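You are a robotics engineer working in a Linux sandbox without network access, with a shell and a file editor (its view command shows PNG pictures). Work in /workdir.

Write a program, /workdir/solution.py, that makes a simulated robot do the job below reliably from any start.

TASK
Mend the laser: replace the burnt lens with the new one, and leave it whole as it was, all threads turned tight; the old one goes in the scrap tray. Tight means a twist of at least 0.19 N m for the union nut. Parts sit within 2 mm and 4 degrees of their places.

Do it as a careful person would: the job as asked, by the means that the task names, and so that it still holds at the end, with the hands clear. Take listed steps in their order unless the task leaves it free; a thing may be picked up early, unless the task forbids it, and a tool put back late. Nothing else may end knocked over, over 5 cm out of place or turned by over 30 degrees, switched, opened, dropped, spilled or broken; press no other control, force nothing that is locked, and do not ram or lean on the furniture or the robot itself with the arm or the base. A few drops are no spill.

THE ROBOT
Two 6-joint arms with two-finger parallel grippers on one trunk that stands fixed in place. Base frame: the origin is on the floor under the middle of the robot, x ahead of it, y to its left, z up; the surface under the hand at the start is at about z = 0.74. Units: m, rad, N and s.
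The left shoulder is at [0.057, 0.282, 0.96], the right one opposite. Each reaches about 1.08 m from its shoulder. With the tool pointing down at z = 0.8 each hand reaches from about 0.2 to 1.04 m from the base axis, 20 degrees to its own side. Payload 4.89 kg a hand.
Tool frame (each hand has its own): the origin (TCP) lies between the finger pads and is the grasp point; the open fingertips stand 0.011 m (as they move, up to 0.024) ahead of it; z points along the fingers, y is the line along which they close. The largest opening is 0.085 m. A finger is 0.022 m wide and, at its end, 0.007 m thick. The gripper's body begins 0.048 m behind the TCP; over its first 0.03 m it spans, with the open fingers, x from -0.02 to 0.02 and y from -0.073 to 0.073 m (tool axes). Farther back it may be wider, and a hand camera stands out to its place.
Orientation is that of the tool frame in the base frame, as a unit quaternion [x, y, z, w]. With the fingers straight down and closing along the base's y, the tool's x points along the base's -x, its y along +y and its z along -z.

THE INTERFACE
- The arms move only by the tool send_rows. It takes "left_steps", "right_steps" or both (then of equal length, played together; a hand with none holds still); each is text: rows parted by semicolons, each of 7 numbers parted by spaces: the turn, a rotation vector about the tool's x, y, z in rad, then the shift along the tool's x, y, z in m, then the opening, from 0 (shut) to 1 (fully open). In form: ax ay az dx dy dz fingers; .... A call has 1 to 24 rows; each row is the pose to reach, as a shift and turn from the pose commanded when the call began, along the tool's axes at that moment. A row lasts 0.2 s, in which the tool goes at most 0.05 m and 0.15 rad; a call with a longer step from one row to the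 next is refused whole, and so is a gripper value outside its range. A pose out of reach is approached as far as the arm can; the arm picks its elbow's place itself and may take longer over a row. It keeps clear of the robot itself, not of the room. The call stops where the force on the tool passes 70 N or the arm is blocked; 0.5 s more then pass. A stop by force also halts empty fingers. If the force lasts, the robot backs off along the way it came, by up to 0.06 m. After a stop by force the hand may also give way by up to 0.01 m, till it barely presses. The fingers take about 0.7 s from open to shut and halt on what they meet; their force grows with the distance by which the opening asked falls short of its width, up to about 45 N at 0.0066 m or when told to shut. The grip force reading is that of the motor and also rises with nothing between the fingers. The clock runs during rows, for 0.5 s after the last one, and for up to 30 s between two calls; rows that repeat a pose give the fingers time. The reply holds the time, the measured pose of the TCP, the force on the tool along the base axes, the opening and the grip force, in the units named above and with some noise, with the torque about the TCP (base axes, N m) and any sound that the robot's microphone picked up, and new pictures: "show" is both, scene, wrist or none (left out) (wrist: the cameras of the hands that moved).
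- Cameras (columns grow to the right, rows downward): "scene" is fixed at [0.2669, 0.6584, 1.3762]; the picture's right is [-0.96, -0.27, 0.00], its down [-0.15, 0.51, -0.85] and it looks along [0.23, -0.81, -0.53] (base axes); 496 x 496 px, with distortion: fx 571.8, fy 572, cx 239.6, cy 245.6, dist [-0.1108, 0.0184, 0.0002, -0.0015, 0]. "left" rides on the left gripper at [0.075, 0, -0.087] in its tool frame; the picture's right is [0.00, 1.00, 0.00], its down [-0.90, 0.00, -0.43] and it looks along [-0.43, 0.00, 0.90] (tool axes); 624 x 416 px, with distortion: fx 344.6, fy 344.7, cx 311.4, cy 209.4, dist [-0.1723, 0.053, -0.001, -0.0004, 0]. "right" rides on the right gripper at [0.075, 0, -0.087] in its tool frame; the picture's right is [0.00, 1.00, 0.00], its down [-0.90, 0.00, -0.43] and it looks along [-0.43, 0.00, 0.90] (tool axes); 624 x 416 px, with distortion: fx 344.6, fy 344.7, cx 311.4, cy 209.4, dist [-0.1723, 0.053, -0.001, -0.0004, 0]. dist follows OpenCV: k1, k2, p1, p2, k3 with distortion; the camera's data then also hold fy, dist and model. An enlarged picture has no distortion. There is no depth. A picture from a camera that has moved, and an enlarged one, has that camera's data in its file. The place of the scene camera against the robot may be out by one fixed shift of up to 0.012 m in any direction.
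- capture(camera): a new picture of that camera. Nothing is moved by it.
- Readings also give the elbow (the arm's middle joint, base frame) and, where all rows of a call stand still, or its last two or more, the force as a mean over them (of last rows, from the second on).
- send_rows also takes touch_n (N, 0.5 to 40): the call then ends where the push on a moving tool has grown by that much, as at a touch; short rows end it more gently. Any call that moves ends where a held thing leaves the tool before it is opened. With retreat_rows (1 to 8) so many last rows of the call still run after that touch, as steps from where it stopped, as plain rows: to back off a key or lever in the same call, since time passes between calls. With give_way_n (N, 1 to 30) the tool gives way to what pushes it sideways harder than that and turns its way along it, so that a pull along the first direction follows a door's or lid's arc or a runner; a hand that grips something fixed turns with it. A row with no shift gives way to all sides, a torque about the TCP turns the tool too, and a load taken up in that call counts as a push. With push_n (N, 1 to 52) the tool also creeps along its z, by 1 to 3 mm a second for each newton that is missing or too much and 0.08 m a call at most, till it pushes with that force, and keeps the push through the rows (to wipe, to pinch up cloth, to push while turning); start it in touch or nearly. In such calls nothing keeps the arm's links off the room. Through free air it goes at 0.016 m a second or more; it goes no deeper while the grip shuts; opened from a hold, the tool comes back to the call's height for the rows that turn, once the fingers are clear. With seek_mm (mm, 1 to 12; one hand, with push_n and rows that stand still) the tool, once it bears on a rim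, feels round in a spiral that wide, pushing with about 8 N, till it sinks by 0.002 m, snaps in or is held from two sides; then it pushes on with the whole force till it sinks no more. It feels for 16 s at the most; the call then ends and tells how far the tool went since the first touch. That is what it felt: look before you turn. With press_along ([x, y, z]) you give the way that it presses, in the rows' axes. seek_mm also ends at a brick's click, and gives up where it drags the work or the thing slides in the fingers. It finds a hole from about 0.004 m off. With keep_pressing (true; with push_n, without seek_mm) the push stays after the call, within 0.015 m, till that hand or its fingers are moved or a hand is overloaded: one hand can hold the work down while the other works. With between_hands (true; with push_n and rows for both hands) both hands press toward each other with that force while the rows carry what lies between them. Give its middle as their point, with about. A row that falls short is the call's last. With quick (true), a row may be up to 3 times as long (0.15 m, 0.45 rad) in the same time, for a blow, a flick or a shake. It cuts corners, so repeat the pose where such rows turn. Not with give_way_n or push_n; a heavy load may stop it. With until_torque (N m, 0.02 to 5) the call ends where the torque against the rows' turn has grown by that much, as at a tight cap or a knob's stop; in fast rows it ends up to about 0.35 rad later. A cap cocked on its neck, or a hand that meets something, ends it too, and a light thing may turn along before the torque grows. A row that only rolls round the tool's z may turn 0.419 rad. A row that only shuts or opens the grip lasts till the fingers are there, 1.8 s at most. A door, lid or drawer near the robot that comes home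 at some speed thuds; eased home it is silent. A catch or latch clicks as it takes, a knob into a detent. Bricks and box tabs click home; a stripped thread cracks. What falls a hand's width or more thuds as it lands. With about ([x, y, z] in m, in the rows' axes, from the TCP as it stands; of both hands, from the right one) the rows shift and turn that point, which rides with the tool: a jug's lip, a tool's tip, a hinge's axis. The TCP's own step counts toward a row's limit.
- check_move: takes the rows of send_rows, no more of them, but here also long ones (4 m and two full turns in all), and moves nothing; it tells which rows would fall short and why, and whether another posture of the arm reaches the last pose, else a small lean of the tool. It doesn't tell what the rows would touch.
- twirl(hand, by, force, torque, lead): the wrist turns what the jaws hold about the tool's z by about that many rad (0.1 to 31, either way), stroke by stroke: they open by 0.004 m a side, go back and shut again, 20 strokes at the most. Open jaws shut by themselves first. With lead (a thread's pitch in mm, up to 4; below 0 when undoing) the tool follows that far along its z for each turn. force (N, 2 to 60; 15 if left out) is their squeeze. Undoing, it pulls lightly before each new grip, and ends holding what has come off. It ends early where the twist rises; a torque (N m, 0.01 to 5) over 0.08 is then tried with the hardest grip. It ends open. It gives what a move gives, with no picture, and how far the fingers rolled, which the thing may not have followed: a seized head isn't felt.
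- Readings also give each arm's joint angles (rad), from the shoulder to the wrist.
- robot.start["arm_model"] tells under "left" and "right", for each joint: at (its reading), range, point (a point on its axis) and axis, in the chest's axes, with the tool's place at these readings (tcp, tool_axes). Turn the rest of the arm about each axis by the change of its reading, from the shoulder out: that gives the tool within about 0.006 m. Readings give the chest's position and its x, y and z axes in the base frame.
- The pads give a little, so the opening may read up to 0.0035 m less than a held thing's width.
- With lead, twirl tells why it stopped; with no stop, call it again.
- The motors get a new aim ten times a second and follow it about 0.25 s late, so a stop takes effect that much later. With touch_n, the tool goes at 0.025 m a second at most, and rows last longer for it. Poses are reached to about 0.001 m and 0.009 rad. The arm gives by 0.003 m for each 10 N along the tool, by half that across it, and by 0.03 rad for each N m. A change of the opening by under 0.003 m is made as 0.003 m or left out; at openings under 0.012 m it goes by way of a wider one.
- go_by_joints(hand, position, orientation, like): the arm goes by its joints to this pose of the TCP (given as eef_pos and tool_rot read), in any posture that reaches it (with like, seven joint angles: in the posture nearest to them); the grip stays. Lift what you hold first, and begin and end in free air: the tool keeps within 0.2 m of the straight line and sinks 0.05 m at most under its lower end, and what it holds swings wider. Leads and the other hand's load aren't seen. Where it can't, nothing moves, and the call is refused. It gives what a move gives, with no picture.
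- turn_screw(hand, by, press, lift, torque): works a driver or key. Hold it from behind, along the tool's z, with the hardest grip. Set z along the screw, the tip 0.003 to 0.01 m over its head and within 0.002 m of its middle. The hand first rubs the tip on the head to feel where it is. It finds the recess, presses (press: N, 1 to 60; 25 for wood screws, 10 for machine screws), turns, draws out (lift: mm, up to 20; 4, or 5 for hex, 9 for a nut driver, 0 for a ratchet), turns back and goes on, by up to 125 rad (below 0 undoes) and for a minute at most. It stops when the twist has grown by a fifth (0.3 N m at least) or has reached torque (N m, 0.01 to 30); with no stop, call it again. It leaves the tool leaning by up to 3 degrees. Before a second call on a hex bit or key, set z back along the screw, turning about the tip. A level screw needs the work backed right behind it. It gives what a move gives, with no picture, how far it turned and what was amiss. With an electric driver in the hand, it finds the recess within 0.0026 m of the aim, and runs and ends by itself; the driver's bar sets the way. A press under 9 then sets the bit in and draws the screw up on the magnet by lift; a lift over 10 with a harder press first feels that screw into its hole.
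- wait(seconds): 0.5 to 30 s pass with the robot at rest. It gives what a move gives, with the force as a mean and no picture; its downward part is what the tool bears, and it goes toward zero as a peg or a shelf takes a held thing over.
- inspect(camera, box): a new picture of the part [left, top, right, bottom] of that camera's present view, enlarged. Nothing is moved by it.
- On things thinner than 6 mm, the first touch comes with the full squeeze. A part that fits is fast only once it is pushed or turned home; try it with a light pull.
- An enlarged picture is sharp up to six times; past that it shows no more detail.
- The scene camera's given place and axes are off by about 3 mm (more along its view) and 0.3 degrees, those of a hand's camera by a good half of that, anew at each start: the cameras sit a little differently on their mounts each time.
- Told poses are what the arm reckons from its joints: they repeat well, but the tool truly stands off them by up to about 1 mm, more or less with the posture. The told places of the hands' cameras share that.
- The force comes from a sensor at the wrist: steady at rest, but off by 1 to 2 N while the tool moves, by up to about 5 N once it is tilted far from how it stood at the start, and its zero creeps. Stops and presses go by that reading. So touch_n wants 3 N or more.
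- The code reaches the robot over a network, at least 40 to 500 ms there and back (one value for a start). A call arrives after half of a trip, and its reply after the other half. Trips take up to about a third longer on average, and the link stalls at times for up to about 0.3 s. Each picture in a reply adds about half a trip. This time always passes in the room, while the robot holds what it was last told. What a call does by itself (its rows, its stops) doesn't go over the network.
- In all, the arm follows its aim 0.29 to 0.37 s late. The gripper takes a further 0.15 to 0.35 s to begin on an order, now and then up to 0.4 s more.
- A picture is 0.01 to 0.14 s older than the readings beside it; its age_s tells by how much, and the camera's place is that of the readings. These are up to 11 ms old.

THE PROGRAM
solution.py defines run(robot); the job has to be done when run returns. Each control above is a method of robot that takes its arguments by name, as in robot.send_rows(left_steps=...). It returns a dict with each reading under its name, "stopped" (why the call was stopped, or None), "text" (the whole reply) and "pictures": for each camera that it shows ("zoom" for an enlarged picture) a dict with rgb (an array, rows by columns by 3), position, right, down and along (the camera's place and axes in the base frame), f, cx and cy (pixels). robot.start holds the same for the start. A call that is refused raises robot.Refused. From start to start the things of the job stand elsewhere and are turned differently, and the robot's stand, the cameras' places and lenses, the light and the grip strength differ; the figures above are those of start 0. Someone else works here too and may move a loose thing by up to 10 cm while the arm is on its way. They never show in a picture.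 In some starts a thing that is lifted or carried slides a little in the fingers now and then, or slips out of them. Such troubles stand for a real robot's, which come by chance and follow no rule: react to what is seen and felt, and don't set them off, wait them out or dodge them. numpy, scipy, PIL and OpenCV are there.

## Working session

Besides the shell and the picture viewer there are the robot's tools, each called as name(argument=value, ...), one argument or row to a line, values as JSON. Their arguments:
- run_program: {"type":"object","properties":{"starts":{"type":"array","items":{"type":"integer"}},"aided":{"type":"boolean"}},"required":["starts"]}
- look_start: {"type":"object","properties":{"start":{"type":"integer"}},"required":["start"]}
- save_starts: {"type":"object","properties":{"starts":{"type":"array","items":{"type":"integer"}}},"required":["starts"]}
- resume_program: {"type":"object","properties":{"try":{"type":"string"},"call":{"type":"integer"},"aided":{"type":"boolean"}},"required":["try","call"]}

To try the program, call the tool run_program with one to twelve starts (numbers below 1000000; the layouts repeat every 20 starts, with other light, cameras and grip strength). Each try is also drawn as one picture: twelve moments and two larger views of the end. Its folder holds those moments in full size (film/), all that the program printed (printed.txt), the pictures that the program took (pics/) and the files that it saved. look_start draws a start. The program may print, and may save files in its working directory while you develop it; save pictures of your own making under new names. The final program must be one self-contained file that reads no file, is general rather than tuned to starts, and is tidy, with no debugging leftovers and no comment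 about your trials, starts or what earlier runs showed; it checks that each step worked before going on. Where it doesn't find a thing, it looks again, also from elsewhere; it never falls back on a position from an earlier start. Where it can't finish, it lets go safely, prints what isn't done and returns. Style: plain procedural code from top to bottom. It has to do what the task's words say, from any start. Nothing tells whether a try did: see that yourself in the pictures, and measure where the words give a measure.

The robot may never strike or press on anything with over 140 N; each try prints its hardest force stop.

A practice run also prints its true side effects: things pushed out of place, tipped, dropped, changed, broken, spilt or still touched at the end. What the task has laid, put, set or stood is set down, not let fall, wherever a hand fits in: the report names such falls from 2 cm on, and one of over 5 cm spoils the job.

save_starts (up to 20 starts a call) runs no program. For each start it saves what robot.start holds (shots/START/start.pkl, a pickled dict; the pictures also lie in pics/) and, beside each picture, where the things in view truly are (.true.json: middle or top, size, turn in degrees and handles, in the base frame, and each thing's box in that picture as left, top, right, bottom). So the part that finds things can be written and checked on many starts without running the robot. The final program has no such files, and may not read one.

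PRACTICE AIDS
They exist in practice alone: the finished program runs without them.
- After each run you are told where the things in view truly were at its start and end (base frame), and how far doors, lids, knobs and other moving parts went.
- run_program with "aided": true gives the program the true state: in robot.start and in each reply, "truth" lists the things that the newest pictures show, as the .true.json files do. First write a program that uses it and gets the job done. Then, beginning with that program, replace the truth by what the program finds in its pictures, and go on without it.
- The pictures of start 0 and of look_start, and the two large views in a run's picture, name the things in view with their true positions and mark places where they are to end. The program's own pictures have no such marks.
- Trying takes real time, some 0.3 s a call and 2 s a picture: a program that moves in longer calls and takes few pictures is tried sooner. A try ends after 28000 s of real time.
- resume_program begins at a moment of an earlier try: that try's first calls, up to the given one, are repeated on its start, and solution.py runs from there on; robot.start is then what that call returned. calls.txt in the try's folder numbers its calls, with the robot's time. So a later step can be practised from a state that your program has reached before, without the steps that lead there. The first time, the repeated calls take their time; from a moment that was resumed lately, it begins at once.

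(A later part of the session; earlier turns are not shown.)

run_program(
  starts=[51,52,53,54,55,56,57,58,59,60,61,67],
)

```text
start 51: the program ran to its end; ended at 782 s after 374 calls; force stops 0; side effects: none; picture: runs/027_start51/film.png
truly, at the start (base frame, m): new lens middle [0.62, 0.089, 0.748], turned 39.0 degrees; outer cone middle [0.53, 0.065, 0.876], turned -90.0 degrees; union nut middle [0.53, 0.065, 0.839], turned -90.0 degrees; scrap tray top [0.651, -0.093, 0.744], turned 100.0 degrees; blue tray middle [0.605, 0.408, 0.757], turned -90.0 degrees; nozzle tip middle [0.455, 0.362, 0.756], turned 90.0 degrees; black sample mount middle [0.55, -0.2, 0.75], turned -90.0 degrees; nozzle tip middle [0.455, 0.312, 0.756], turned 90.0 degrees; green sample mount middle [0.44, -0.2, 0.75], turned -90.0 degrees; scrap tray middle [0.651, -0.093, 0.752], turned -80.0 degrees; nozzle tip middle [0.405, 0.362, 0.756], turned 90.0 degrees; sample box left side middle [0.503, -0.289, 0.741], turned to 0.0 degrees (shut 90.0, open 0.0); nozzle tip middle [0.405, 0.312, 0.756], turned 90.0 degrees; sample box left back ear middle [0.599, -0.289, 0.741], turned to 0.0 degrees (shut 90.0, open 0.0); sample box left front ear middle [0.406, -0.289, 0.741], turned to 0.0 degrees (shut 90.0, open 0.0); nozzle tip middle [0.355, 0.362, 0.756], turned 90.0 degrees
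truly, at the end (base frame, m): new lens middle [0.53, 0.065, 0.823], turned 39.0 degrees; inner cone middle [0.53, 0.066, 0.867], turned -90.0 degrees; outer cone middle [0.53, 0.066, 0.876], turned -90.0 degrees; union nut middle [0.53, 0.065, 0.839], turned -91.0 degrees; burnt lens middle [0.65, -0.095, 0.752], turned -116.0 degrees; scrap tray top [0.651, -0.093, 0.744], turned 100.0 degrees; scrap tray middle [0.651, -0.093, 0.752], turned -80.0 degrees; head leaflet middle [0.848, 0.076, 0.873], turned -84.0 degrees; nozzle tip middle [0.455, 0.312, 0.756], turned 90.0 degrees; nozzle tip middle [0.455, 0.362, 0.756], turned 90.0 degrees; black sample mount middle [0.55, -0.2, 0.75], turned -90.0 degrees; nozzle tip middle [0.405, 0.362, 0.756], turned 90.0 degrees; nozzle tip middle [0.405, 0.312, 0.756], turned 90.0 degrees; nozzle tip middle [0.355, 0.362, 0.756], turned 90.0 degrees; green sample mount middle [0.44, -0.2, 0.75], turned -90.0 degrees; blue tray middle [0.605, 0.408, 0.757], turned -90.0 degrees
truly, parts that move: sample box left side turns from 90 (shut) to 0 (open) degrees: 0 at the start, 0 to 0 on the way, 0 at the end; sample box left back ear turns from 90 (shut) to 0 (open) degrees: 0 at the start, 0 to 0 on the way, 0 at the end; sample box left front ear turns from 90 (shut) to 0 (open) degrees: 0 at the start, 0 to 0 on the way, 0 at the end; sample box left lid wing turns from 90 (shut) to 0 (open) degrees: 0 at the start, 0 to 0 on the way, 0 at the end; sample box lid turns from 90 (shut) to 0 (open) degrees: 0 at the start, 0 to 0 on the way, 0 at the end; sample box back wall turns from 90 (shut) to 0 (open) degrees: -0 at the start, -0 to -0 on the way, -0 at the end; sample box lid flap turns from 90 (shut) to 0 (open) degrees: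 0 at the start, 0 to 0 on the way, 0 at the end
The nut is on its seat and tight at 0.46 N m.
The laser is mended.

start 52: the program ran to its end; ended at 506 s after 300 calls; force stops 0; side effects: none; picture: runs/027_start52/film.png
truly, at the start (base frame, m): new lens middle [0.335, 0.006, 0.748], turned 103.0 degrees; outer cone middle [0.43, -0.035, 0.876], turned -90.0 degrees; union nut middle [0.43, -0.035, 0.839], turned -90.0 degrees; scrap tray top [0.556, -0.12, 0.744], turned 87.0 degrees; head leaflet middle [0.764, -0.017, 0.873], turned -81.0 degrees; blue tray middle [0.505, 0.308, 0.757], turned -90.0 degrees; black sample mount middle [0.45, -0.3, 0.75], turned -90.0 degrees; scrap tray middle [0.556, -0.12, 0.752], turned -93.0 degrees; sample box left back ear middle [0.499, -0.389, 0.741], turned to 0.0 degrees (shut 90.0, open 0.0); green sample mount middle [0.34, -0.3, 0.75], turned -90.0 degrees; sample box left lid wing middle [0.593, -0.398, 0.741], turned to 0.0 degrees (shut 90.0, open 0.0); sample box left side middle [0.403, -0.389, 0.741], turned to 0.0 degrees (shut 90.0, open 0.0)
truly, at the end (base frame, m): inner cone middle [0.43, -0.035, 0.867], turned -90.0 degrees; outer cone middle [0.43, -0.035, 0.876], turned -90.0 degrees; union nut middle [0.43, -0.035, 0.839], turned 87.0 degrees; burnt lens middle [0.556, -0.12, 0.752], turned -133.0 degrees; scrap tray top [0.556, -0.12, 0.744], turned 87.0 degrees; scrap tray middle [0.556, -0.12, 0.752], turned -93.0 degrees; nozzle tip middle [0.355, 0.212, 0.756], turned 90.0 degrees; head leaflet middle [0.764, -0.017, 0.873], turned -81.0 degrees; black sample mount middle [0.45, -0.3, 0.75], turned -90.0 degrees; nozzle tip middle [0.305, 0.212,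 0.756], turned 90.0 degrees; green sample mount middle [0.34, -0.3, 0.75], turned -90.0 degrees; nozzle tip middle [0.255, 0.212, 0.756], turned 90.0 degrees; nozzle tip middle [0.355, 0.262, 0.756], turned 90.0 degrees; blue tray middle [0.505, 0.308, 0.757], turned -90.0 degrees; nozzle tip middle [0.305, 0.262, 0.756], turned 90.0 degrees
truly, parts that move: sample box left back ear turns from 90 (shut) to 0 (open) degrees: 0 at the start, 0 to 0 on the way, 0 at the end; sample box left lid wing turns from 90 (shut) to 0 (open) degrees: 0 at the start, 0 to 0 on the way, 0 at the end; sample box left side turns from 90 (shut) to 0 (open) degrees: 0 at the start, 0 to 0 on the way, 0 at the end; sample box left front ear turns from 90 (shut) to 0 (open) degrees: 0 at the start, 0 to 0 on the way, 0 at the end; sample box lid turns from 90 (shut) to 0 (open) degrees: 0 at the start, 0 to 0 on the way, 0 at the end; sample box back wall turns from 90 (shut) to 0 (open) degrees: -0 at the start, -0 to -0 on the way, -0 at the end; sample box lid flap turns from 90 (shut) to 0 (open) degrees: 0 at the start, 0 to 0 on the way, 0 at the end; sample box front wall turns from 90 (shut) to 0 (open) degrees: -0 at the start, -0 to -0 on the way, -0 at the end
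The nut is on its seat and tight at 0.46 N m.
The laser is mended.

start 53: the program ran to its end; ended at 536 s after 299 calls; force stops 0; side effects: none; picture: runs/027_start53/film.png
truly, at the start (base frame, m): new lens middle [0.359, 0.138, 0.748], turned -152.0 degrees; outer cone middle [0.48, 0.065, 0.876], turned -90.0 degrees; union nut middle [0.48, 0.065, 0.839], turned -90.0 degrees; scrap tray top [0.593, -0.087, 0.744], turned 69.0 degrees; blue tray middle [0.555, 0.408, 0.757], turned -90.0 degrees; black sample mount middle [0.5, -0.2, 0.75], turned -90.0 degrees; scrap tray middle [0.593, -0.087, 0.752], turned -111.0 degrees; nozzle tip middle [0.405, 0.362, 0.756], turned 90.0 degrees; nozzle tip middle [0.405, 0.312, 0.756], turned 90.0 degrees; green sample mount middle [0.39, -0.2, 0.75], turned -90.0 degrees; sample box left back ear middle [0.549, -0.289, 0.741], turned to 0.0 degrees (shut 90.0, open 0.0); nozzle tip middle [0.355, 0.362, 0.756], turned 90.0 degrees; nozzle tip middle [0.355, 0.312, 0.756], turned 90.0 degrees; sample box left side middle [0.453, -0.289, 0.741], turned to 0.0 degrees (shut 90.0, open 0.0); sample box left lid wing middle [0.643, -0.298, 0.741], turned to 0.0 degrees (shut 90.0, open 0.0); nozzle tip middle [0.305, 0.362, 0.756], turned 90.0 degrees
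truly, at the end (base frame, m): inner cone middle [0.48, 0.066, 0.867], turned -90.0 degrees; outer cone middle [0.48, 0.066, 0.876], turned -90.0 degrees; union nut middle [0.48, 0.065, 0.839], turned 87.0 degrees; burnt lens middle [0.593, -0.088, 0.752], turned -150.0 degrees; scrap tray top [0.593, -0.087, 0.744], turned 69.0 degrees; scrap tray middle [0.593, -0.087, 0.752], turned -111.0 degrees; nozzle tip middle [0.405, 0.312, 0.756], turned 90.0 degrees; head leaflet middle [0.808, 0.087, 0.873], turned -88.0 degrees; nozzle tip middle [0.405, 0.362, 0.756], turned 90.0 degrees; black sample mount middle [0.5, -0.2, 0.75], turned -90.0 degrees; blue tray middle [0.555, 0.408, 0.757], turned -90.0 degrees; nozzle tip middle [0.355, 0.312, 0.756], turned 90.0 degrees; nozzle tip middle [0.355, 0.362, 0.756], turned 90.0 degrees; green sample mount middle [0.39, -0.2, 0.75], turned -90.0 degrees; nozzle tip middle [0.305, 0.312, 0.756], turned 90.0 degrees; nozzle tip middle [0.305, 0.362, 0.756], turned 90.0 degrees
truly, parts that move: sample box left back ear turns from 90 (shut) to 0 (open) degrees: 0 at the start, 0 to 0 on the way, 0 at the end; sample box left side turns from 90 (shut) to 0 (open) degrees: 0 at the start, 0 to 0 on the way, 0 at the end; sample box left lid wing turns from 90 (shut) to 0 (open) degrees: 0 at the start, 0 to 0 on the way, 0 at the end; sample box left front ear turns from 90 (shut) to 0 (open) degrees: 0 at the start, 0 to 0 on the way, 0 at the end; sample box back wall turns from 90 (shut) to 0 (open) degrees: -0 at the start, -0 to -0 on the way, -0 at the end; sample box lid turns from 90 (shut) to 0 (open) degrees: 0 at the start, 0 to 0 on the way, 0 at the end; sample box lid flap turns from 90 (shut) to 0 (open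) degrees: 0 at the start, 0 to 0 on the way, 0 at the end
The nut is on its seat and tight at 0.52 N m.
The laser is mended.

start 54: the program ran to its end; ended at 547 s after 301 calls; force stops 0; side effects: none; picture: runs/027_start54/film.png
truly, at the start (base frame, m): new lens middle [0.467, 0.149, 0.748], turned 4.0 degrees; outer cone middle [0.43, 0.015, 0.876], turned -90.0 degrees; union nut middle [0.43, 0.015, 0.839], turned -90.0 degrees; scrap tray top [0.507, -0.143, 0.744], turned 85.0 degrees; black sample mount middle [0.45, -0.25, 0.75], turned -90.0 degrees; scrap tray middle [0.507, -0.143, 0.752], turned -95.0 degrees; sample box left back ear middle [0.499, -0.339, 0.741], turned to 0.0 degrees (shut 90.0, open 0.0); sample box left lid wing middle [0.593, -0.348, 0.741], turned to 0.0 degrees (shut 90.0, open 0.0); sample box left side middle [0.403, -0.339, 0.741], turned to 0.0 degrees (shut 90.0, open 0.0); green sample mount middle [0.34, -0.25, 0.75], turned -90.0 degrees; head leaflet middle [0.756, 0.024, 0.873], turned -93.0 degrees; blue tray middle [0.505, 0.358, 0.757], turned -90.0 degrees; nozzle tip middle [0.355, 0.262, 0.756], turned 90.0 degrees; nozzle tip middle [0.355, 0.312, 0.756], turned 90.0 degrees; sample box back wall middle [0.5, -0.45, 0.741], turned to -0.0 degrees (shut 90.0, open 0.0); sample box left front ear middle [0.306, -0.339, 0.741], turned to 0.0 degrees (shut 90.0, open 0.0)
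truly, at the end (base frame, m): new lens middle [0.43, 0.015, 0.823], turned 5.0 degrees; inner cone middle [0.429, 0.015, 0.867], turned -56.0 degrees; outer cone middle [0.429, 0.015, 0.876], turned -56.0 degrees; union nut middle [0.43, 0.015, 0.839], turned 82.0 degrees; burnt lens middle [0.507, -0.149, 0.752], turned -98.0 degrees; scrap tray top [0.507, -0.143, 0.744], turned 85.0 degrees; scrap tray middle [0.507, -0.143, 0.752], turned -95.0 degrees; nozzle tip middle [0.355, 0.262, 0.756], turned 90.0 degrees; head leaflet middle [0.756, 0.024, 0.873], turned -93.0 degrees; black sample mount middle [0.45, -0.25, 0.75], turned -90.0 degrees; nozzle tip middle [0.305, 0.262, 0.756], turned 90.0 degrees; green sample mount middle [0.34, -0.25, 0.75], turned -90.0 degrees; blue tray middle [0.505, 0.358, 0.757], turned -90.0 degrees; nozzle tip middle [0.355, 0.312, 0.756], turned 90.0 degrees; nozzle tip middle [0.305, 0.312, 0.756], turned 90.0 degrees
truly, parts that move: sample box left back ear turns from 90 (shut) to 0 (open) degrees: 0 at the start, 0 to 0 on the way, 0 at the end; sample box left lid wing turns from 90 (shut) to 0 (open) degrees: 0 at the start, 0 to 0 on the way, 0 at the end; sample box left side turns from 90 (shut) to 0 (open) degrees: 0 at the start, 0 to 0 on the way, 0 at the end; sample box back wall turns from 90 (shut) to 0 (open) degrees: -0 at the start, -0 to -0 on the way, -0 at the end; sample box left front ear turns from 90 (shut) to 0 (open) degrees: 0 at the start, 0 to 0 on the way, 0 at the end; sample box lid turns from 90 (shut) to 0 (open) degrees: 0 at the start, 0 to 0 on the way, 0 at the end; sample box lid flap turns from 90 (shut) to 0 (open) degrees: 0 at the start, 0 to 0 on the way, 0 at the end
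The nut is on its seat and tight at 0.50 N m.
The laser is mended.

start 55: the program ran to its end; ended at 582 s after 307 calls; force stops 0; side effects: none; picture: runs/027_start55/film.png
truly, at the start (base frame, m): new lens middle [0.355, 0.017, 0.748], turned 11.0 degrees; outer cone middle [0.43, -0.035, 0.876], turned -90.0 degrees; union nut middle [0.43, -0.035, 0.839], turned -90.0 degrees; scrap tray top [0.49, -0.166, 0.744], turned 102.0 degrees; sample box left lid wing middle [0.593, -0.398, 0.741], turned to 0.0 degrees (shut 90.0, open 0.0); box leaflet middle [0.819, -0.5, 0.873], turned -90.0 degrees; sample box left back ear middle [0.499, -0.389, 0.741], turned to 0.0 degrees (shut 90.0, open 0.0); sample box lid middle [0.591, -0.5, 0.741], turned to 0.0 degrees (shut 90.0, open 0.0); sample box lid flap middle [0.677, -0.5, 0.741], turned to 0.0 degrees (shut 90.0, open 0.0); sample box back wall middle [0.5, -0.5, 0.741], turned to -0.0 degrees (shut 90.0, open 0.0); black sample mount middle [0.45, -0.3, 0.75], turned -90.0 degrees; sample box left side middle [0.403, -0.389, 0.741], turned to 0.0 degrees (shut 90.0, open 0.0); sample box right lid wing middle [0.593, -0.602, 0.741], turned to 0.0 degrees (shut 90.0, open 0.0); sample box middle [0.403, -0.5, 0.741], turned -90.0 degrees; sample box right back ear middle [0.499, -0.611, 0.741], turned to 0.0 degrees (shut 90.0, open 0.0); scrap tray middle [0.49, -0.166, 0.752], turned -78.0 degrees
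truly, at the end (base frame, m): new lens middle [0.43, -0.035, 0.823], turned 11.0 degrees; inner cone middle [0.429, -0.035, 0.867], turned -90.0 degrees; outer cone middle [0.429, -0.035, 0.876], turned -90.0 degrees; union nut middle [0.43, -0.035, 0.839], turned 88.0 degrees; burnt lens middle [0.489, -0.168, 0.752], turned -116.0 degrees; scrap tray top [0.49, -0.166, 0.744], turned 102.0 degrees; head leaflet middle [0.675, -0.048, 0.873], turned -89.0 degrees; scrap tray middle [0.49, -0.166, 0.752], turned -78.0 degrees; nozzle tip middle [0.355, 0.212, 0.756], turned 90.0 degrees; black sample mount middle [0.45, -0.3, 0.75], turned -90.0 degrees; nozzle tip middle [0.305, 0.212, 0.756], turned 90.0 degrees; green sample mount middle [0.34, -0.3, 0.75], turned -90.0 degrees; nozzle tip middle [0.355, 0.262, 0.756], turned 90.0 degrees; nozzle tip middle [0.305, 0.262, 0.756], turned 90.0 degrees; blue tray middle [0.505, 0.308, 0.757], turned -90.0 degrees
truly, parts that move: sample box left lid wing turns from 90 (shut) to 0 (open) degrees: 0 at the start, 0 to 0 on the way, 0 at the end; sample box left back ear turns from 90 (shut) to 0 (open) degrees: 0 at the start, 0 to 0 on the way, 0 at the end; sample box lid turns from 90 (shut) to 0 (open) degrees: 0 at the start, 0 to 0 on the way, 0 at the end; sample box lid flap turns from 90 (shut) to 0 (open) degrees: 0 at the start, 0 to 0 on the way, 0 at the end; sample box back wall turns from 90 (shut) to 0 (open) degrees: -0 at the start, -0 to -0 on the way, -0 at the end; sample box left side turns from 90 (shut) to 0 (open) degrees: 0 at the start, 0 to 0 on the way, 0 at the end; sample box right lid wing turns from 90 (shut) to 0 (open) degrees: 0 at the start, 0 to 0 on the way, 0 at the end;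 sample box right back ear turns from 90 (shut) to 0 (open) degrees: 0 at the start, 0 to 0 on the way, 0 at the end
The nut is on its seat and tight at 0.55 N m.
The laser is mended.

start 56: the program ran to its end; ended at 653 s after 365 calls; force stops 0; side effects: none; picture: runs/027_start56/film.png
truly, at the start (base frame, m): new lens middle [0.471, 0.146, 0.748], turned -126.0 degrees; outer cone middle [0.48, 0.015, 0.876], turned -90.0 degrees; union nut middle [0.48, 0.015, 0.839], turned -90.0 degrees; scrap tray top [0.462, -0.139, 0.744], turned 79.0 degrees; black sample mount middle [0.5, -0.25, 0.75], turned -90.0 degrees; sample box left lid wing middle [0.643, -0.348, 0.741], turned to 0.0 degrees (shut 90.0, open 0.0); sample box left back ear middle [0.549, -0.339, 0.741], turned to 0.0 degrees (shut 90.0, open 0.0); sample box left side middle [0.453, -0.339, 0.741], turned to 0.0 degrees (shut 90.0, open 0.0); scrap tray middle [0.462, -0.139, 0.752], turned -101.0 degrees; sample box lid middle [0.641, -0.45, 0.741], turned to 0.0 degrees (shut 90.0, open 0.0); sample box back wall middle [0.55, -0.45, 0.741], turned to -0.0 degrees (shut 90.0, open 0.0); green sample mount middle [0.39, -0.25, 0.75], turned -90.0 degrees; nozzle tip middle [0.405, 0.262, 0.756], turned 90.0 degrees; box leaflet middle [0.869, -0.45, 0.873], turned -90.0 degrees; sample box lid flap middle [0.727, -0.45, 0.741], turned to 0.0 degrees (shut 90.0, open 0.0); nozzle tip middle [0.405, 0.312, 0.756], turned 90.0 degrees
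truly, at the end (base frame, m): new lens middle [0.48, 0.015, 0.823], turned -124.0 degrees; inner cone middle [0.48, 0.015, 0.867], turned -90.0 degrees; outer cone middle [0.48, 0.015, 0.876], turned -90.0 degrees; union nut middle [0.48, 0.015, 0.839], turned 82.0 degrees; burnt lens middle [0.461, -0.141, 0.752], turned 13.0 degrees; scrap tray top [0.462, -0.139, 0.744], turned 79.0 degrees; scrap tray middle [0.462, -0.139, 0.752], turned -101.0 degrees; nozzle tip middle [0.405, 0.262, 0.756], turned 90.0 degrees; black sample mount middle [0.5, -0.25, 0.75], turned -90.0 degrees; nozzle tip middle [0.355, 0.262, 0.756], turned 90.0 degrees; head leaflet middle [0.821, 0.004, 0.873], turned -75.0 degrees; green sample mount middle [0.39, -0.25, 0.75], turned -90.0 degrees; nozzle tip middle [0.305, 0.262, 0.756], turned 90.0 degrees; nozzle tip middle [0.405, 0.312, 0.756], turned 90.0 degrees; blue tray middle [0.555, 0.358, 0.757], turned -90.0 degrees; nozzle tip middle [0.355, 0.312, 0.756], turned 90.0 degrees
truly, parts that move: sample box left lid wing turns from 90 (shut) to 0 (open) degrees: 0 at the start, 0 to 0 on the way, 0 at the end; sample box left back ear turns from 90 (shut) to 0 (open) degrees: 0 at the start, 0 to 0 on the way, 0 at the end; sample box left side turns from 90 (shut) to 0 (open) degrees: 0 at the start, 0 to 0 on the way, 0 at the end; sample box lid turns from 90 (shut) to 0 (open) degrees: 0 at the start, 0 to 0 on the way, 0 at the end; sample box back wall turns from 90 (shut) to 0 (open) degrees: -0 at the start, -0 to -0 on the way, -0 at the end; sample box lid flap turns from 90 (shut) to 0 (open) degrees: 0 at the start, 0 to 0 on the way, 0 at the end; sample box left front ear turns from 90 (shut) to 0 (open)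 degrees: 0 at the start, 0 to 0 on the way, 0 at the end; sample box front wall turns from 90 (shut) to 0 (open) degrees: -0 at the start, -0 to -0 on the way, -0 at the end
The nut is on its seat and tight at 0.44 N m.
The laser is mended.

start 57: the program ran to its end; ended at 525 s after 306 calls; force stops 0; side effects: none; picture: runs/027_start57/film.png
truly, at the start (base frame, m): new lens middle [0.269, 0.061, 0.748], turned -67.0 degrees; outer cone middle [0.43, 0.015, 0.876], turned -90.0 degrees; union nut middle [0.43, 0.015, 0.839], turned -90.0 degrees; scrap tray top [0.461, -0.138, 0.744], turned 76.0 degrees; blue tray middle [0.505, 0.358, 0.757], turned -90.0 degrees; head leaflet middle [0.699, 0.013, 0.873], turned -89.0 degrees; nozzle tip middle [0.355, 0.262, 0.756], turned 90.0 degrees; sample box left lid wing middle [0.593, -0.348, 0.741], turned to 0.0 degrees (shut 90.0, open 0.0); black sample mount middle [0.45, -0.25, 0.75], turned -90.0 degrees; nozzle tip middle [0.355, 0.312, 0.756], turned 90.0 degrees; sample box left back ear middle [0.499, -0.339, 0.741], turned to 0.0 degrees (shut 90.0, open 0.0); nozzle tip middle [0.305, 0.262, 0.756], turned 90.0 degrees; scrap tray middle [0.461, -0.138, 0.752], turned -104.0 degrees; nozzle tip middle [0.305, 0.312, 0.756], turned 90.0 degrees; sample box left side middle [0.403, -0.339, 0.741], turned to 0.0 degrees (shut 90.0, open 0.0); sample box lid middle [0.591, -0.45, 0.741], turned to 0.0 degrees (shut 90.0, open 0.0)
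truly, at the end (base frame, m): inner cone middle [0.43, 0.016, 0.867], turned -90.0 degrees; outer cone middle [0.43, 0.016, 0.876], turned -90.0 degrees; union nut middle [0.43, 0.015, 0.839], turned 81.0 degrees; burnt lens middle [0.46, -0.138, 0.752], turned -81.0 degrees; scrap tray top [0.461, -0.138, 0.744], turned 76.0 degrees; scrap tray middle [0.461, -0.138, 0.752], turned -104.0 degrees; head leaflet middle [0.699, 0.013, 0.873], turned -89.0 degrees; nozzle tip middle [0.355, 0.262, 0.756], turned 90.0 degrees; black sample mount middle [0.45, -0.25, 0.75], turned -90.0 degrees; nozzle tip middle [0.305, 0.262, 0.756], turned 90.0 degrees; blue tray middle [0.505, 0.358, 0.757], turned -90.0 degrees; green sample mount middle [0.34, -0.25, 0.75], turned -90.0 degrees; nozzle tip middle [0.255, 0.262, 0.756], turned 90.0 degrees; nozzle tip middle [0.355, 0.312, 0.756], turned 90.0 degrees; nozzle tip middle [0.305, 0.312, 0.756], turned 90.0 degrees; nozzle tip middle [0.255, 0.312, 0.756], turned 90.0 degrees
truly, parts that move: sample box left lid wing turns from 90 (shut) to 0 (open) degrees: 0 at the start, 0 to 0 on the way, 0 at the end; sample box left back ear turns from 90 (shut) to 0 (open) degrees: 0 at the start, 0 to 0 on the way, 0 at the end; sample box left side turns from 90 (shut) to 0 (open) degrees: 0 at the start, 0 to 0 on the way, 0 at the end; sample box lid turns from 90 (shut) to 0 (open) degrees: 0 at the start, 0 to 0 on the way, 0 at the end; sample box back wall turns from 90 (shut) to 0 (open) degrees: -0 at the start, -0 to -0 on the way, -0 at the end; sample box lid flap turns from 90 (shut) to 0 (open) degrees: 0 at the start, 0 to 0 on the way, 0 at the end; sample box left front ear turns from 90 (shut) to 0 (open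) degrees: 0 at the start, 0 to 0 on the way, 0 at the end; sample box front wall turns from 90 (shut) to 0 (open) degrees: -0 at the start, -0 to -0 on the way, -0 at the end
The nut is on its seat and tight at 0.63 N m.
The laser is mended.

start 58: the program ran to its end; ended at 636 s after 326 calls; force stops 0; side effects: none; picture: runs/027_start58/film.png
truly, at the start (base frame, m): new lens middle [0.411, 0.024, 0.748], turned -101.0 degrees; outer cone middle [0.48, -0.085, 0.876], turned -90.0 degrees; union nut middle [0.48, -0.085, 0.839], turned -90.0 degrees; scrap tray top [0.602, -0.209, 0.744], turned 93.0 degrees; sample box left lid wing middle [0.643, -0.448, 0.741], turned to 0.0 degrees (shut 90.0, open 0.0); sample box lid middle [0.641, -0.55, 0.741], turned to 0.0 degrees (shut 90.0, open 0.0); sample box left back ear middle [0.549, -0.439, 0.741], turned to 0.0 degrees (shut 90.0, open 0.0); sample box back wall middle [0.55, -0.55, 0.741], turned to -0.0 degrees (shut 90.0, open 0.0); box leaflet middle [0.869, -0.55, 0.873], turned -90.0 degrees; sample box lid flap middle [0.727, -0.55, 0.741], turned to 0.0 degrees (shut 90.0, open 0.0); blue tray middle [0.555, 0.258, 0.757], turned -90.0 degrees; sample box right lid wing middle [0.643, -0.651, 0.741], turned to 0.0 degrees (shut 90.0, open 0.0); black sample mount middle [0.5, -0.35, 0.75], turned -90.0 degrees; sample box left side middle [0.453, -0.439, 0.741], turned to 0.0 degrees (shut 90.0, open 0.0); sample box middle [0.454, -0.55, 0.741], turned -90.0 degrees; sample box right back ear middle [0.549, -0.661, 0.741], turned to 0.0 degrees (shut 90.0, open 0.0)
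truly, at the end (base frame, m): inner cone middle [0.48, -0.085, 0.867], turned -56.0 degrees; outer cone middle [0.48, -0.085, 0.876], turned -56.0 degrees; union nut middle [0.48, -0.085, 0.839], turned 82.0 degrees; burnt lens middle [0.602, -0.209, 0.752], turned -98.0 degrees; scrap tray top [0.602, -0.209, 0.744], turned 93.0 degrees; scrap tray middle [0.602, -0.209, 0.752], turned -87.0 degrees; head leaflet middle [0.791, -0.1, 0.873], turned -89.0 degrees; nozzle tip middle [0.405, 0.162, 0.756], turned 90.0 degrees; black sample mount middle [0.5, -0.35, 0.75], turned -90.0 degrees; nozzle tip middle [0.355, 0.162, 0.756], turned 90.0 degrees; green sample mount middle [0.39, -0.35, 0.75], turned -90.0 degrees; nozzle tip middle [0.305, 0.162, 0.756], turned 90.0 degrees; nozzle tip middle [0.405, 0.212, 0.756], turned 90.0 degrees; nozzle tip middle [0.355, 0.212, 0.756], turned 90.0 degrees; nozzle tip middle [0.305, 0.212, 0.756], turned 90.0 degrees
truly, parts that move: sample box left lid wing turns from 90 (shut) to 0 (open) degrees: 0 at the start, 0 to 0 on the way, 0 at the end; sample box lid turns from 90 (shut) to 0 (open) degrees: 0 at the start, 0 to 0 on the way, 0 at the end; sample box left back ear turns from 90 (shut) to 0 (open) degrees: 0 at the start, 0 to 0 on the way, 0 at the end; sample box back wall turns from 90 (shut) to 0 (open) degrees: -0 at the start, -0 to -0 on the way, -0 at the end; sample box lid flap turns from 90 (shut) to 0 (open) degrees: 0 at the start, 0 to 0 on the way, 0 at the end; sample box right lid wing turns from 90 (shut) to 0 (open) degrees: 0 at the start, 0 to 0 on the way, 0 at the end; sample box left side turns from 90 (shut) to 0 (open) degrees: 0 at the start, 0 to 0 on the way, 0 at the end; sample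 box right back ear turns from 90 (shut) to 0 (open) degrees: 0 at the start, 0 to 0 on the way, 0 at the end
The nut is on its seat and tight at 0.62 N m.
The laser is mended.

start 59: the program ran to its end; ended at 540 s after 300 calls; force stops 0; side effects: none; picture: runs/027_start59/film.png
truly, at the start (base frame, m): new lens middle [0.389, 0.074, 0.748], turned 103.0 degrees; outer cone middle [0.48, 0.065, 0.876], turned -90.0 degrees; union nut middle [0.48, 0.065, 0.839], turned -90.0 degrees; scrap tray top [0.549, -0.075, 0.744], turned 65.0 degrees; scrap tray middle [0.549, -0.075, 0.752], turned -115.0 degrees; black sample mount middle [0.5, -0.2, 0.75], turned -90.0 degrees; head leaflet middle [0.758, 0.046, 0.873], turned -86.0 degrees; green sample mount middle [0.39, -0.2, 0.75], turned -90.0 degrees; sample box left back ear middle [0.549, -0.289, 0.741], turned to 0.0 degrees (shut 90.0, open 0.0); sample box left side middle [0.453, -0.289, 0.741], turned to 0.0 degrees (shut 90.0, open 0.0); nozzle tip middle [0.405, 0.312, 0.756], turned 90.0 degrees; sample box left lid wing middle [0.643, -0.298, 0.741], turned to 0.0 degrees (shut 90.0, open 0.0); nozzle tip middle [0.405, 0.362, 0.756], turned 90.0 degrees; nozzle tip middle [0.355, 0.312, 0.756], turned 90.0 degrees; blue tray middle [0.555, 0.408, 0.757], turned -90.0 degrees; sample box left front ear middle [0.356, -0.289, 0.741], turned to 0.0 degrees (shut 90.0, open 0.0)
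truly, at the end (base frame, m): new lens middle [0.48, 0.065, 0.823], turned 103.0 degrees; inner cone middle [0.48, 0.066, 0.867], turned -90.0 degrees; outer cone middle [0.48, 0.066, 0.876], turned -90.0 degrees; union nut middle [0.48, 0.065, 0.839], turned 83.0 degrees; burnt lens middle [0.55, -0.076, 0.752], turned 22.0 degrees; scrap tray top [0.549, -0.075, 0.744], turned 65.0 degrees; scrap tray middle [0.549, -0.075, 0.752], turned -115.0 degrees; head leaflet middle [0.758, 0.046, 0.873], turned -86.0 degrees; nozzle tip middle [0.405, 0.312, 0.756], turned 90.0 degrees; black sample mount middle [0.5, -0.2, 0.75], turned -90.0 degrees; nozzle tip middle [0.355, 0.312, 0.756], turned 90.0 degrees; green sample mount middle [0.39, -0.2, 0.75], turned -90.0 degrees; nozzle tip middle [0.405, 0.362, 0.756], turned 90.0 degrees; blue tray middle [0.555, 0.408, 0.757], turned -90.0 degrees; nozzle tip middle [0.305, 0.312, 0.756], turned 90.0 degrees; nozzle tip middle [0.355, 0.362, 0.756], turned 90.0 degrees
truly, parts that move: sample box left back ear turns from 90 (shut) to 0 (open) degrees: 0 at the start, 0 to 0 on the way, 0 at the end; sample box left side turns from 90 (shut) to 0 (open) degrees: 0 at the start, 0 to 0 on the way, 0 at the end; sample box left lid wing turns from 90 (shut) to 0 (open) degrees: 0 at the start, 0 to 0 on the way, 0 at the end; sample box left front ear turns from 90 (shut) to 0 (open) degrees: 0 at the start, 0 to 0 on the way, 0 at the end; sample box back wall turns from 90 (shut) to 0 (open) degrees: -0 at the start, -0 to -0 on the way, -0 at the end; sample box lid turns from 90 (shut) to 0 (open) degrees: 0 at the start, 0 to 0 on the way, 0 at the end; sample box lid flap turns from 90 (shut) to 0 (open) degrees: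 0 at the start, 0 to 0 on the way, 0 at the end
The nut is on its seat and tight at 0.41 N m.
The laser is mended.

start 60: the program ran to its end; ended at 623 s after 352 calls; force stops 0; side effects: none; picture: runs/027_start60/film.png
truly, at the start (base frame, m): new lens middle [0.573, 0.05, 0.748], turned 166.0 degrees; inner cone middle [0.48, 0.065, 0.867], turned -90.0 degrees; outer cone middle [0.48, 0.065, 0.876], turned -90.0 degrees; union nut middle [0.48, 0.065, 0.839], turned -90.0 degrees; scrap tray top [0.536, -0.076, 0.744], turned 117.0 degrees; sample box left lid wing middle [0.643, -0.298, 0.741], turned to 0.0 degrees (shut 90.0, open 0.0); sample box left back ear middle [0.549, -0.289, 0.741], turned to 0.0 degrees (shut 90.0, open 0.0); black sample mount middle [0.5, -0.2, 0.75], turned -90.0 degrees; nozzle tip middle [0.405, 0.312, 0.756], turned 90.0 degrees; head leaflet middle [0.73, 0.038, 0.873], turned -89.0 degrees; sample box lid middle [0.641, -0.4, 0.741], turned to 0.0 degrees (shut 90.0, open 0.0); sample box left side middle [0.453, -0.289, 0.741], turned to 0.0 degrees (shut 90.0, open 0.0); sample box back wall middle [0.55, -0.4, 0.741], turned to -0.0 degrees (shut 90.0, open 0.0); box leaflet middle [0.869, -0.4, 0.873], turned -90.0 degrees; nozzle tip middle [0.405, 0.362, 0.756], turned 90.0 degrees; nozzle tip middle [0.355, 0.312, 0.756], turned 90.0 degrees
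truly, at the end (base frame, m): new lens middle [0.48, 0.065, 0.823], turned 166.0 degrees; inner cone middle [0.48, 0.064, 0.867], turned -90.0 degrees; outer cone middle [0.48, 0.065, 0.876], turned -90.0 degrees; union nut middle [0.48, 0.065, 0.839], turned -90.0 degrees; burnt lens middle [0.534, -0.081, 0.752], turned -99.0 degrees; scrap tray top [0.536, -0.076, 0.744], turned 117.0 degrees; head leaflet middle [0.73, 0.038, 0.873], turned -89.0 degrees; scrap tray middle [0.536, -0.076, 0.752], turned -63.0 degrees; nozzle tip middle [0.405, 0.312, 0.756], turned 90.0 degrees; black sample mount middle [0.5, -0.2, 0.75], turned -90.0 degrees; nozzle tip middle [0.355, 0.312, 0.756], turned 90.0 degrees; green sample mount middle [0.39, -0.2, 0.75], turned -90.0 degrees; nozzle tip middle [0.405, 0.362, 0.756], turned 90.0 degrees; blue tray middle [0.555, 0.408, 0.757], turned -90.0 degrees; nozzle tip middle [0.355, 0.362, 0.756], turned 90.0 degrees
truly, parts that move: sample box left lid wing turns from 90 (shut) to 0 (open) degrees: 0 at the start, 0 to 0 on the way, 0 at the end; sample box left back ear turns from 90 (shut) to 0 (open) degrees: 0 at the start, 0 to 0 on the way, 0 at the end; sample box lid turns from 90 (shut) to 0 (open) degrees: 0 at the start, 0 to 0 on the way, 0 at the end; sample box left side turns from 90 (shut) to 0 (open) degrees: 0 at the start, 0 to 0 on the way, 0 at the end; sample box back wall turns from 90 (shut) to 0 (open) degrees: -0 at the start, -0 to -0 on the way, -0 at the end; sample box left front ear turns from 90 (shut) to 0 (open) degrees: 0 at the start, 0 to 0 on the way, 0 at the end
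The nut is on its seat and tight at 0.44 N m.
The laser is mended.

start 61: the program ran to its end; ended at 528 s after 304 calls; force stops 0; side effects: none; picture: runs/027_start61/film.png
truly, at the start (base frame, m): new lens middle [0.489, 0.155, 0.748], turned 68.0 degrees; outer cone middle [0.53, 0.015, 0.876], turned -90.0 degrees; union nut middle [0.53, 0.015, 0.839], turned -90.0 degrees; scrap tray top [0.599, -0.12, 0.744], turned 104.0 degrees; sample box left back ear middle [0.599, -0.339, 0.741], turned to 0.0 degrees (shut 90.0, open 0.0); black sample mount middle [0.55, -0.25, 0.75], turned -90.0 degrees; sample box left lid wing middle [0.693, -0.348, 0.741], turned to 0.0 degrees (shut 90.0, open 0.0); sample box left side middle [0.503, -0.339, 0.741], turned to 0.0 degrees (shut 90.0, open 0.0); sample box back wall middle [0.6, -0.45, 0.741], turned to -0.0 degrees (shut 90.0, open 0.0); blue tray middle [0.605, 0.358, 0.757], turned -90.0 degrees; sample box lid middle [0.691, -0.45, 0.741], turned to 0.0 degrees (shut 90.0, open 0.0); green sample mount middle [0.44, -0.25, 0.75], turned -90.0 degrees; scrap tray middle [0.599, -0.12, 0.752], turned -76.0 degrees; sample box middle [0.503, -0.45, 0.741], turned -90.0 degrees; nozzle tip middle [0.455, 0.312, 0.756], turned 90.0 degrees; sample box left front ear middle [0.406, -0.339, 0.741], turned to 0.0 degrees (shut 90.0, open 0.0)
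truly, at the end (base frame, m): new lens middle [0.53, 0.015, 0.823], turned 68.0 degrees; inner cone middle [0.53, 0.015, 0.867], turned -55.0 degrees; outer cone middle [0.53, 0.015, 0.876], turned -55.0 degrees; union nut middle [0.53, 0.015, 0.839], turned 107.0 degrees; burnt lens middle [0.598, -0.121, 0.752], turned -166.0 degrees; scrap tray top [0.599, -0.12, 0.744], turned 104.0 degrees; scrap tray middle [0.599, -0.12, 0.752], turned -76.0 degrees; head leaflet middle [0.815, 0.005, 0.873], turned -100.0 degrees; nozzle tip middle [0.455, 0.262, 0.756], turned 90.0 degrees; black sample mount middle [0.55, -0.25, 0.75], turned -90.0 degrees; nozzle tip middle [0.405, 0.262, 0.756], turned 90.0 degrees; green sample mount middle [0.44, -0.25, 0.75], turned -90.0 degrees; nozzle tip middle [0.455, 0.312, 0.756], turned 90.0 degrees; nozzle tip middle [0.405, 0.312, 0.756], turned 90.0 degrees; nozzle tip middle [0.355, 0.262, 0.756], turned 90.0 degrees; nozzle tip middle [0.355, 0.312, 0.756], turned 90.0 degrees
truly, parts that move: sample box left back ear turns from 90 (shut) to 0 (open) degrees: 0 at the start, 0 to 0 on the way, 0 at the end; sample box left lid wing turns from 90 (shut) to 0 (open) degrees: 0 at the start, 0 to 0 on the way, 0 at the end; sample box left side turns from 90 (shut) to 0 (open) degrees: 0 at the start, 0 to 0 on the way, 0 at the end; sample box back wall turns from 90 (shut) to 0 (open) degrees: -0 at the start, -0 to -0 on the way, -0 at the end; sample box lid turns from 90 (shut) to 0 (open) degrees: 0 at the start, 0 to 0 on the way, 0 at the end; sample box left front ear turns from 90 (shut) to 0 (open) degrees: 0 at the start, 0 to 0 on the way, 0 at the end; sample box lid flap turns from 90 (shut) to 0 (open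) degrees: 0 at the start, 0 to 0 on the way, 0 at the end
The nut is on its seat and tight at 0.44 N m.
The laser is mended.

start 67: the program ran to its end; ended at 604 s after 338 calls; force stops 0; side effects: none; picture: runs/027_start67/film.png
truly, at the start (base frame, m): new lens middle [0.809, -0.054, 0.748], turned 102.0 degrees; outer cone middle [0.78, 0.065, 0.876], turned -90.0 degrees; union nut middle [0.78, 0.065, 0.839], turned -90.0 degrees; scrap tray top [0.906, -0.086, 0.744], turned 91.0 degrees; nozzle tip middle [0.605, 0.312, 0.756], turned 90.0 degrees; nozzle tip middle [0.655, 0.312, 0.756], turned 90.0 degrees; nozzle tip middle [0.605, 0.362, 0.756], turned 90.0 degrees; nozzle tip middle [0.655, 0.362, 0.756], turned 90.0 degrees; nozzle tip middle [0.705, 0.312, 0.756], turned 90.0 degrees; nozzle tip middle [0.705, 0.362, 0.756], turned 90.0 degrees; green sample mount middle [0.69, -0.2, 0.75], turned -90.0 degrees; sample box left front ear middle [0.656, -0.289, 0.741], turned to 0.0 degrees (shut 90.0, open 0.0); blue tray middle [0.855, 0.408, 0.757], turned -90.0 degrees
truly, at the end (base frame, m): new lens middle [0.78, 0.065, 0.823], turned 99.0 degrees; inner cone middle [0.78, 0.065, 0.867], turned -125.0 degrees; outer cone middle [0.78, 0.065, 0.876], turned -125.0 degrees; union nut middle [0.78, 0.065, 0.839], turned 82.0 degrees; burnt lens middle [0.904, -0.085, 0.752], turned -94.0 degrees; scrap tray top [0.906, -0.086, 0.744], turned 91.0 degrees; scrap tray middle [0.906, -0.086, 0.752], turned -89.0 degrees; nozzle tip middle [0.705, 0.312, 0.756], turned 90.0 degrees; black sample mount middle [0.8, -0.2, 0.75], turned -90.0 degrees; head leaflet middle [1.115, 0.069, 0.873], turned -84.0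 degrees; nozzle tip middle [0.655, 0.312, 0.756], turned 90.0 degrees; green sample mount middle [0.69, -0.2, 0.75], turned -90.0 degrees; nozzle tip middle [0.605, 0.312, 0.756], turned 90.0 degrees; nozzle tip middle [0.705, 0.362, 0.756], turned 90.0 degrees; nozzle tip middle [0.605, 0.362, 0.756], turned 90.0 degrees; nozzle tip middle [0.655, 0.362, 0.756], turned 90.0 degrees
truly, parts that move: sample box left front ear turns from 90 (shut) to 0 (open) degrees: 0 at the start, 0 to 0 on the way, 0 at the end; sample box left side turns from 90 (shut) to 0 (open) degrees: 0 at the start, 0 to 0 on the way, 0 at the end; sample box left back ear turns from 90 (shut) to 0 (open) degrees: 0 at the start, 0 to 0 on the way, 0 at the end; sample box left lid wing turns from 90 (shut) to 0 (open) degrees: 0 at the start, 0 to 0 on the way, 0 at the end; sample box back wall turns from 90 (shut) to 0 (open) degrees: -0 at the start, -0 to -0 on the way, -0 at the end; sample box lid turns from 90 (shut) to 0 (open) degrees: 0 at the start, 0 to 0 on the way, 0 at the end; sample box lid flap turns from 90 (shut) to 0 (open) degrees: 0 at the start, 0 to 0 on the way, 0 at the end; sample box front wall turns from 90 (shut) to 0 (open) degrees: -0 at the start, -0 to -0 on the way, -0 at the end
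The nut is on its seat and tight at 0.49 N m.
The laser is mended.
```

View /workdir/runs/027_start51/film.png

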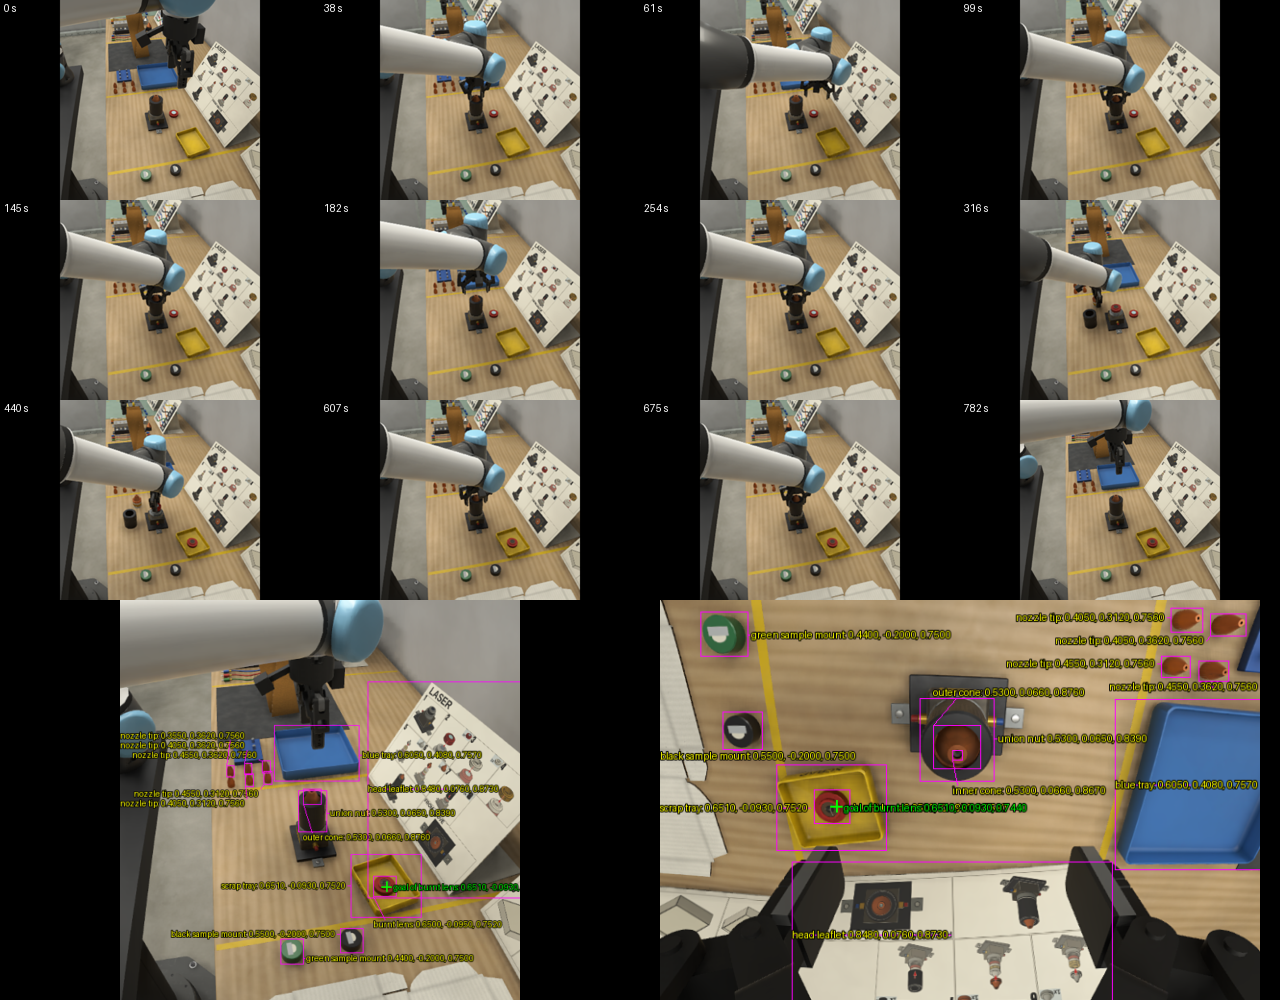

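```bash
cd /workdir && ls runs/027_start51 && head -c 1500 runs/027_start51/calls.txt && ls runs/027_start51/pics | head && ls runs/027_start51/film && cat ev.sh e.sh
```

```text
calls.txt
film
film.png
pics
printed.txt
solution.py
1 2.1 s send_rows
2 3.4 s send_rows
3 5.3 s send_rows
4 5.8 s capture
5 7.8 s send_rows
6 8.2 s capture
7 10.4 s send_rows
8 10.9 s capture
9 14.8 s send_rows
10 15.2 s capture
11 19.0 s send_rows
12 19.4 s capture
13 25.9 s send_rows
14 29.2 s send_rows
15 29.6 s capture
16 32.1 s send_rows
17 33.6 s send_rows
18 37.6 s send_rows
19 38.9 s send_rows
20 41.0 s send_rows
21 43.9 s send_rows
22 44.3 s capture
23 46.2 s send_rows
24 49.7 s send_rows
25 50.1 s capture
26 51.9 s send_rows
27 54.1 s send_rows
28 55.6 s send_rows
29 56.9 s send_rows
30 57.3 s capture
31 61.0 s send_rows
32 61.4 s capture
33 65.4 s send_rows
34 68.5 s send_rows
35 69.0 s capture
36 71.7 s send_rows
37 73.1 s send_rows
38 73.5 s capture
39 75.4 s send_rows
40 76.7 s send_rows
41 80.2 s send_rows
42 81.6 s send_rows
43 82.9 s send_rows
44 85.8 s send_rows
45 88.5 s send_rows
46 91.2 s send_rows
47 93.7 s send_rows
48 96.4 s send_rows
49 99.2 s send_rows
50 102.0 s send_rows
51 105.0 s send_rows
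52 107.7 s send_rows
53 110.3 s send_rows
54 113.2 s send_rows
55 115.1 s send_rows
56 117.9 s send_rows
57 120.7 s send_rows
58 123.4 s send_rows
59 125.7 s send_rows
60 128.6 s send_rows
61 130.7 s send_rows
62 133.3 s send_rows
63 135.1 s send_rows
64 136.3 s send_rows
65 139.1 s send_rows
66 141.8 s send_rows
67 144.6 s send_rows
68 147.3 s send_rows
69 149.2 s send_rows
70 150.4 s send_rows
71 152.6 s send_rows
72 155.3 s send_rows
73 158.0 s send_rows
74 160.8 s send_rows
75 162.5 s send_rows
76 165.6 s se000_left.json
000_left.png
000_right.json
000_right.png
000_scene.json
000_scene.png
005_right.json
005_right.png
007_right.json
007_right.png
00_0s.png
01_38s.png
02_61s.png
03_99s.png
04_145s.png
05_182s.png
06_254s.png
07_316s.png
08_440s.png
09_607s.png
10_675s.png
11_782s.png
#!/bin/bash
# ev.sh run [from to]: main events
awk -v a=${2:-0} -v b=${3:-9999} '{ if (match($0,/#[0-9]+ /)) n=substr($0,RSTART+1,RLENGTH-2)+0; if (n>=a && n<=b && $0 ~ />> (take_off|put_on|scrap|screw_on|locate |recover|take |set_down|seat_on|withdraw)|recognise|!!|INJECT|choose_grip|heard|seat_on_head|set_down False|passed|blocked|out of reach/) print n, $0 }' runs/$1/log.txt | sed 's/  */ /g; s/ cpu[0-9.]*//; s/#[0-9]* t.* w / w /' | cut -c1-${4:-140}
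#!/bin/bash
# e.sh run [n]: short event list from the injection on
n=$(./ev.sh $1 | grep INJECT | head -1 | cut -d' ' -f1)
./ev.sh $1 ${2:-$n} ${3:-9999} 120 | grep -v -e '>> take ' -e '!! \(take\|park\) Slipped' -e '>> locate' -e 'heard: thud' -e '>> seat_on' -e '>> set_down' -e '>> recover' -e 'seat_on_head True' -e 'choose_grip (.*, 0.000' | sed 's/<< //; s/recognise //; s/ hd 0>/>/; s/merit /m/; s/foot //' 
```

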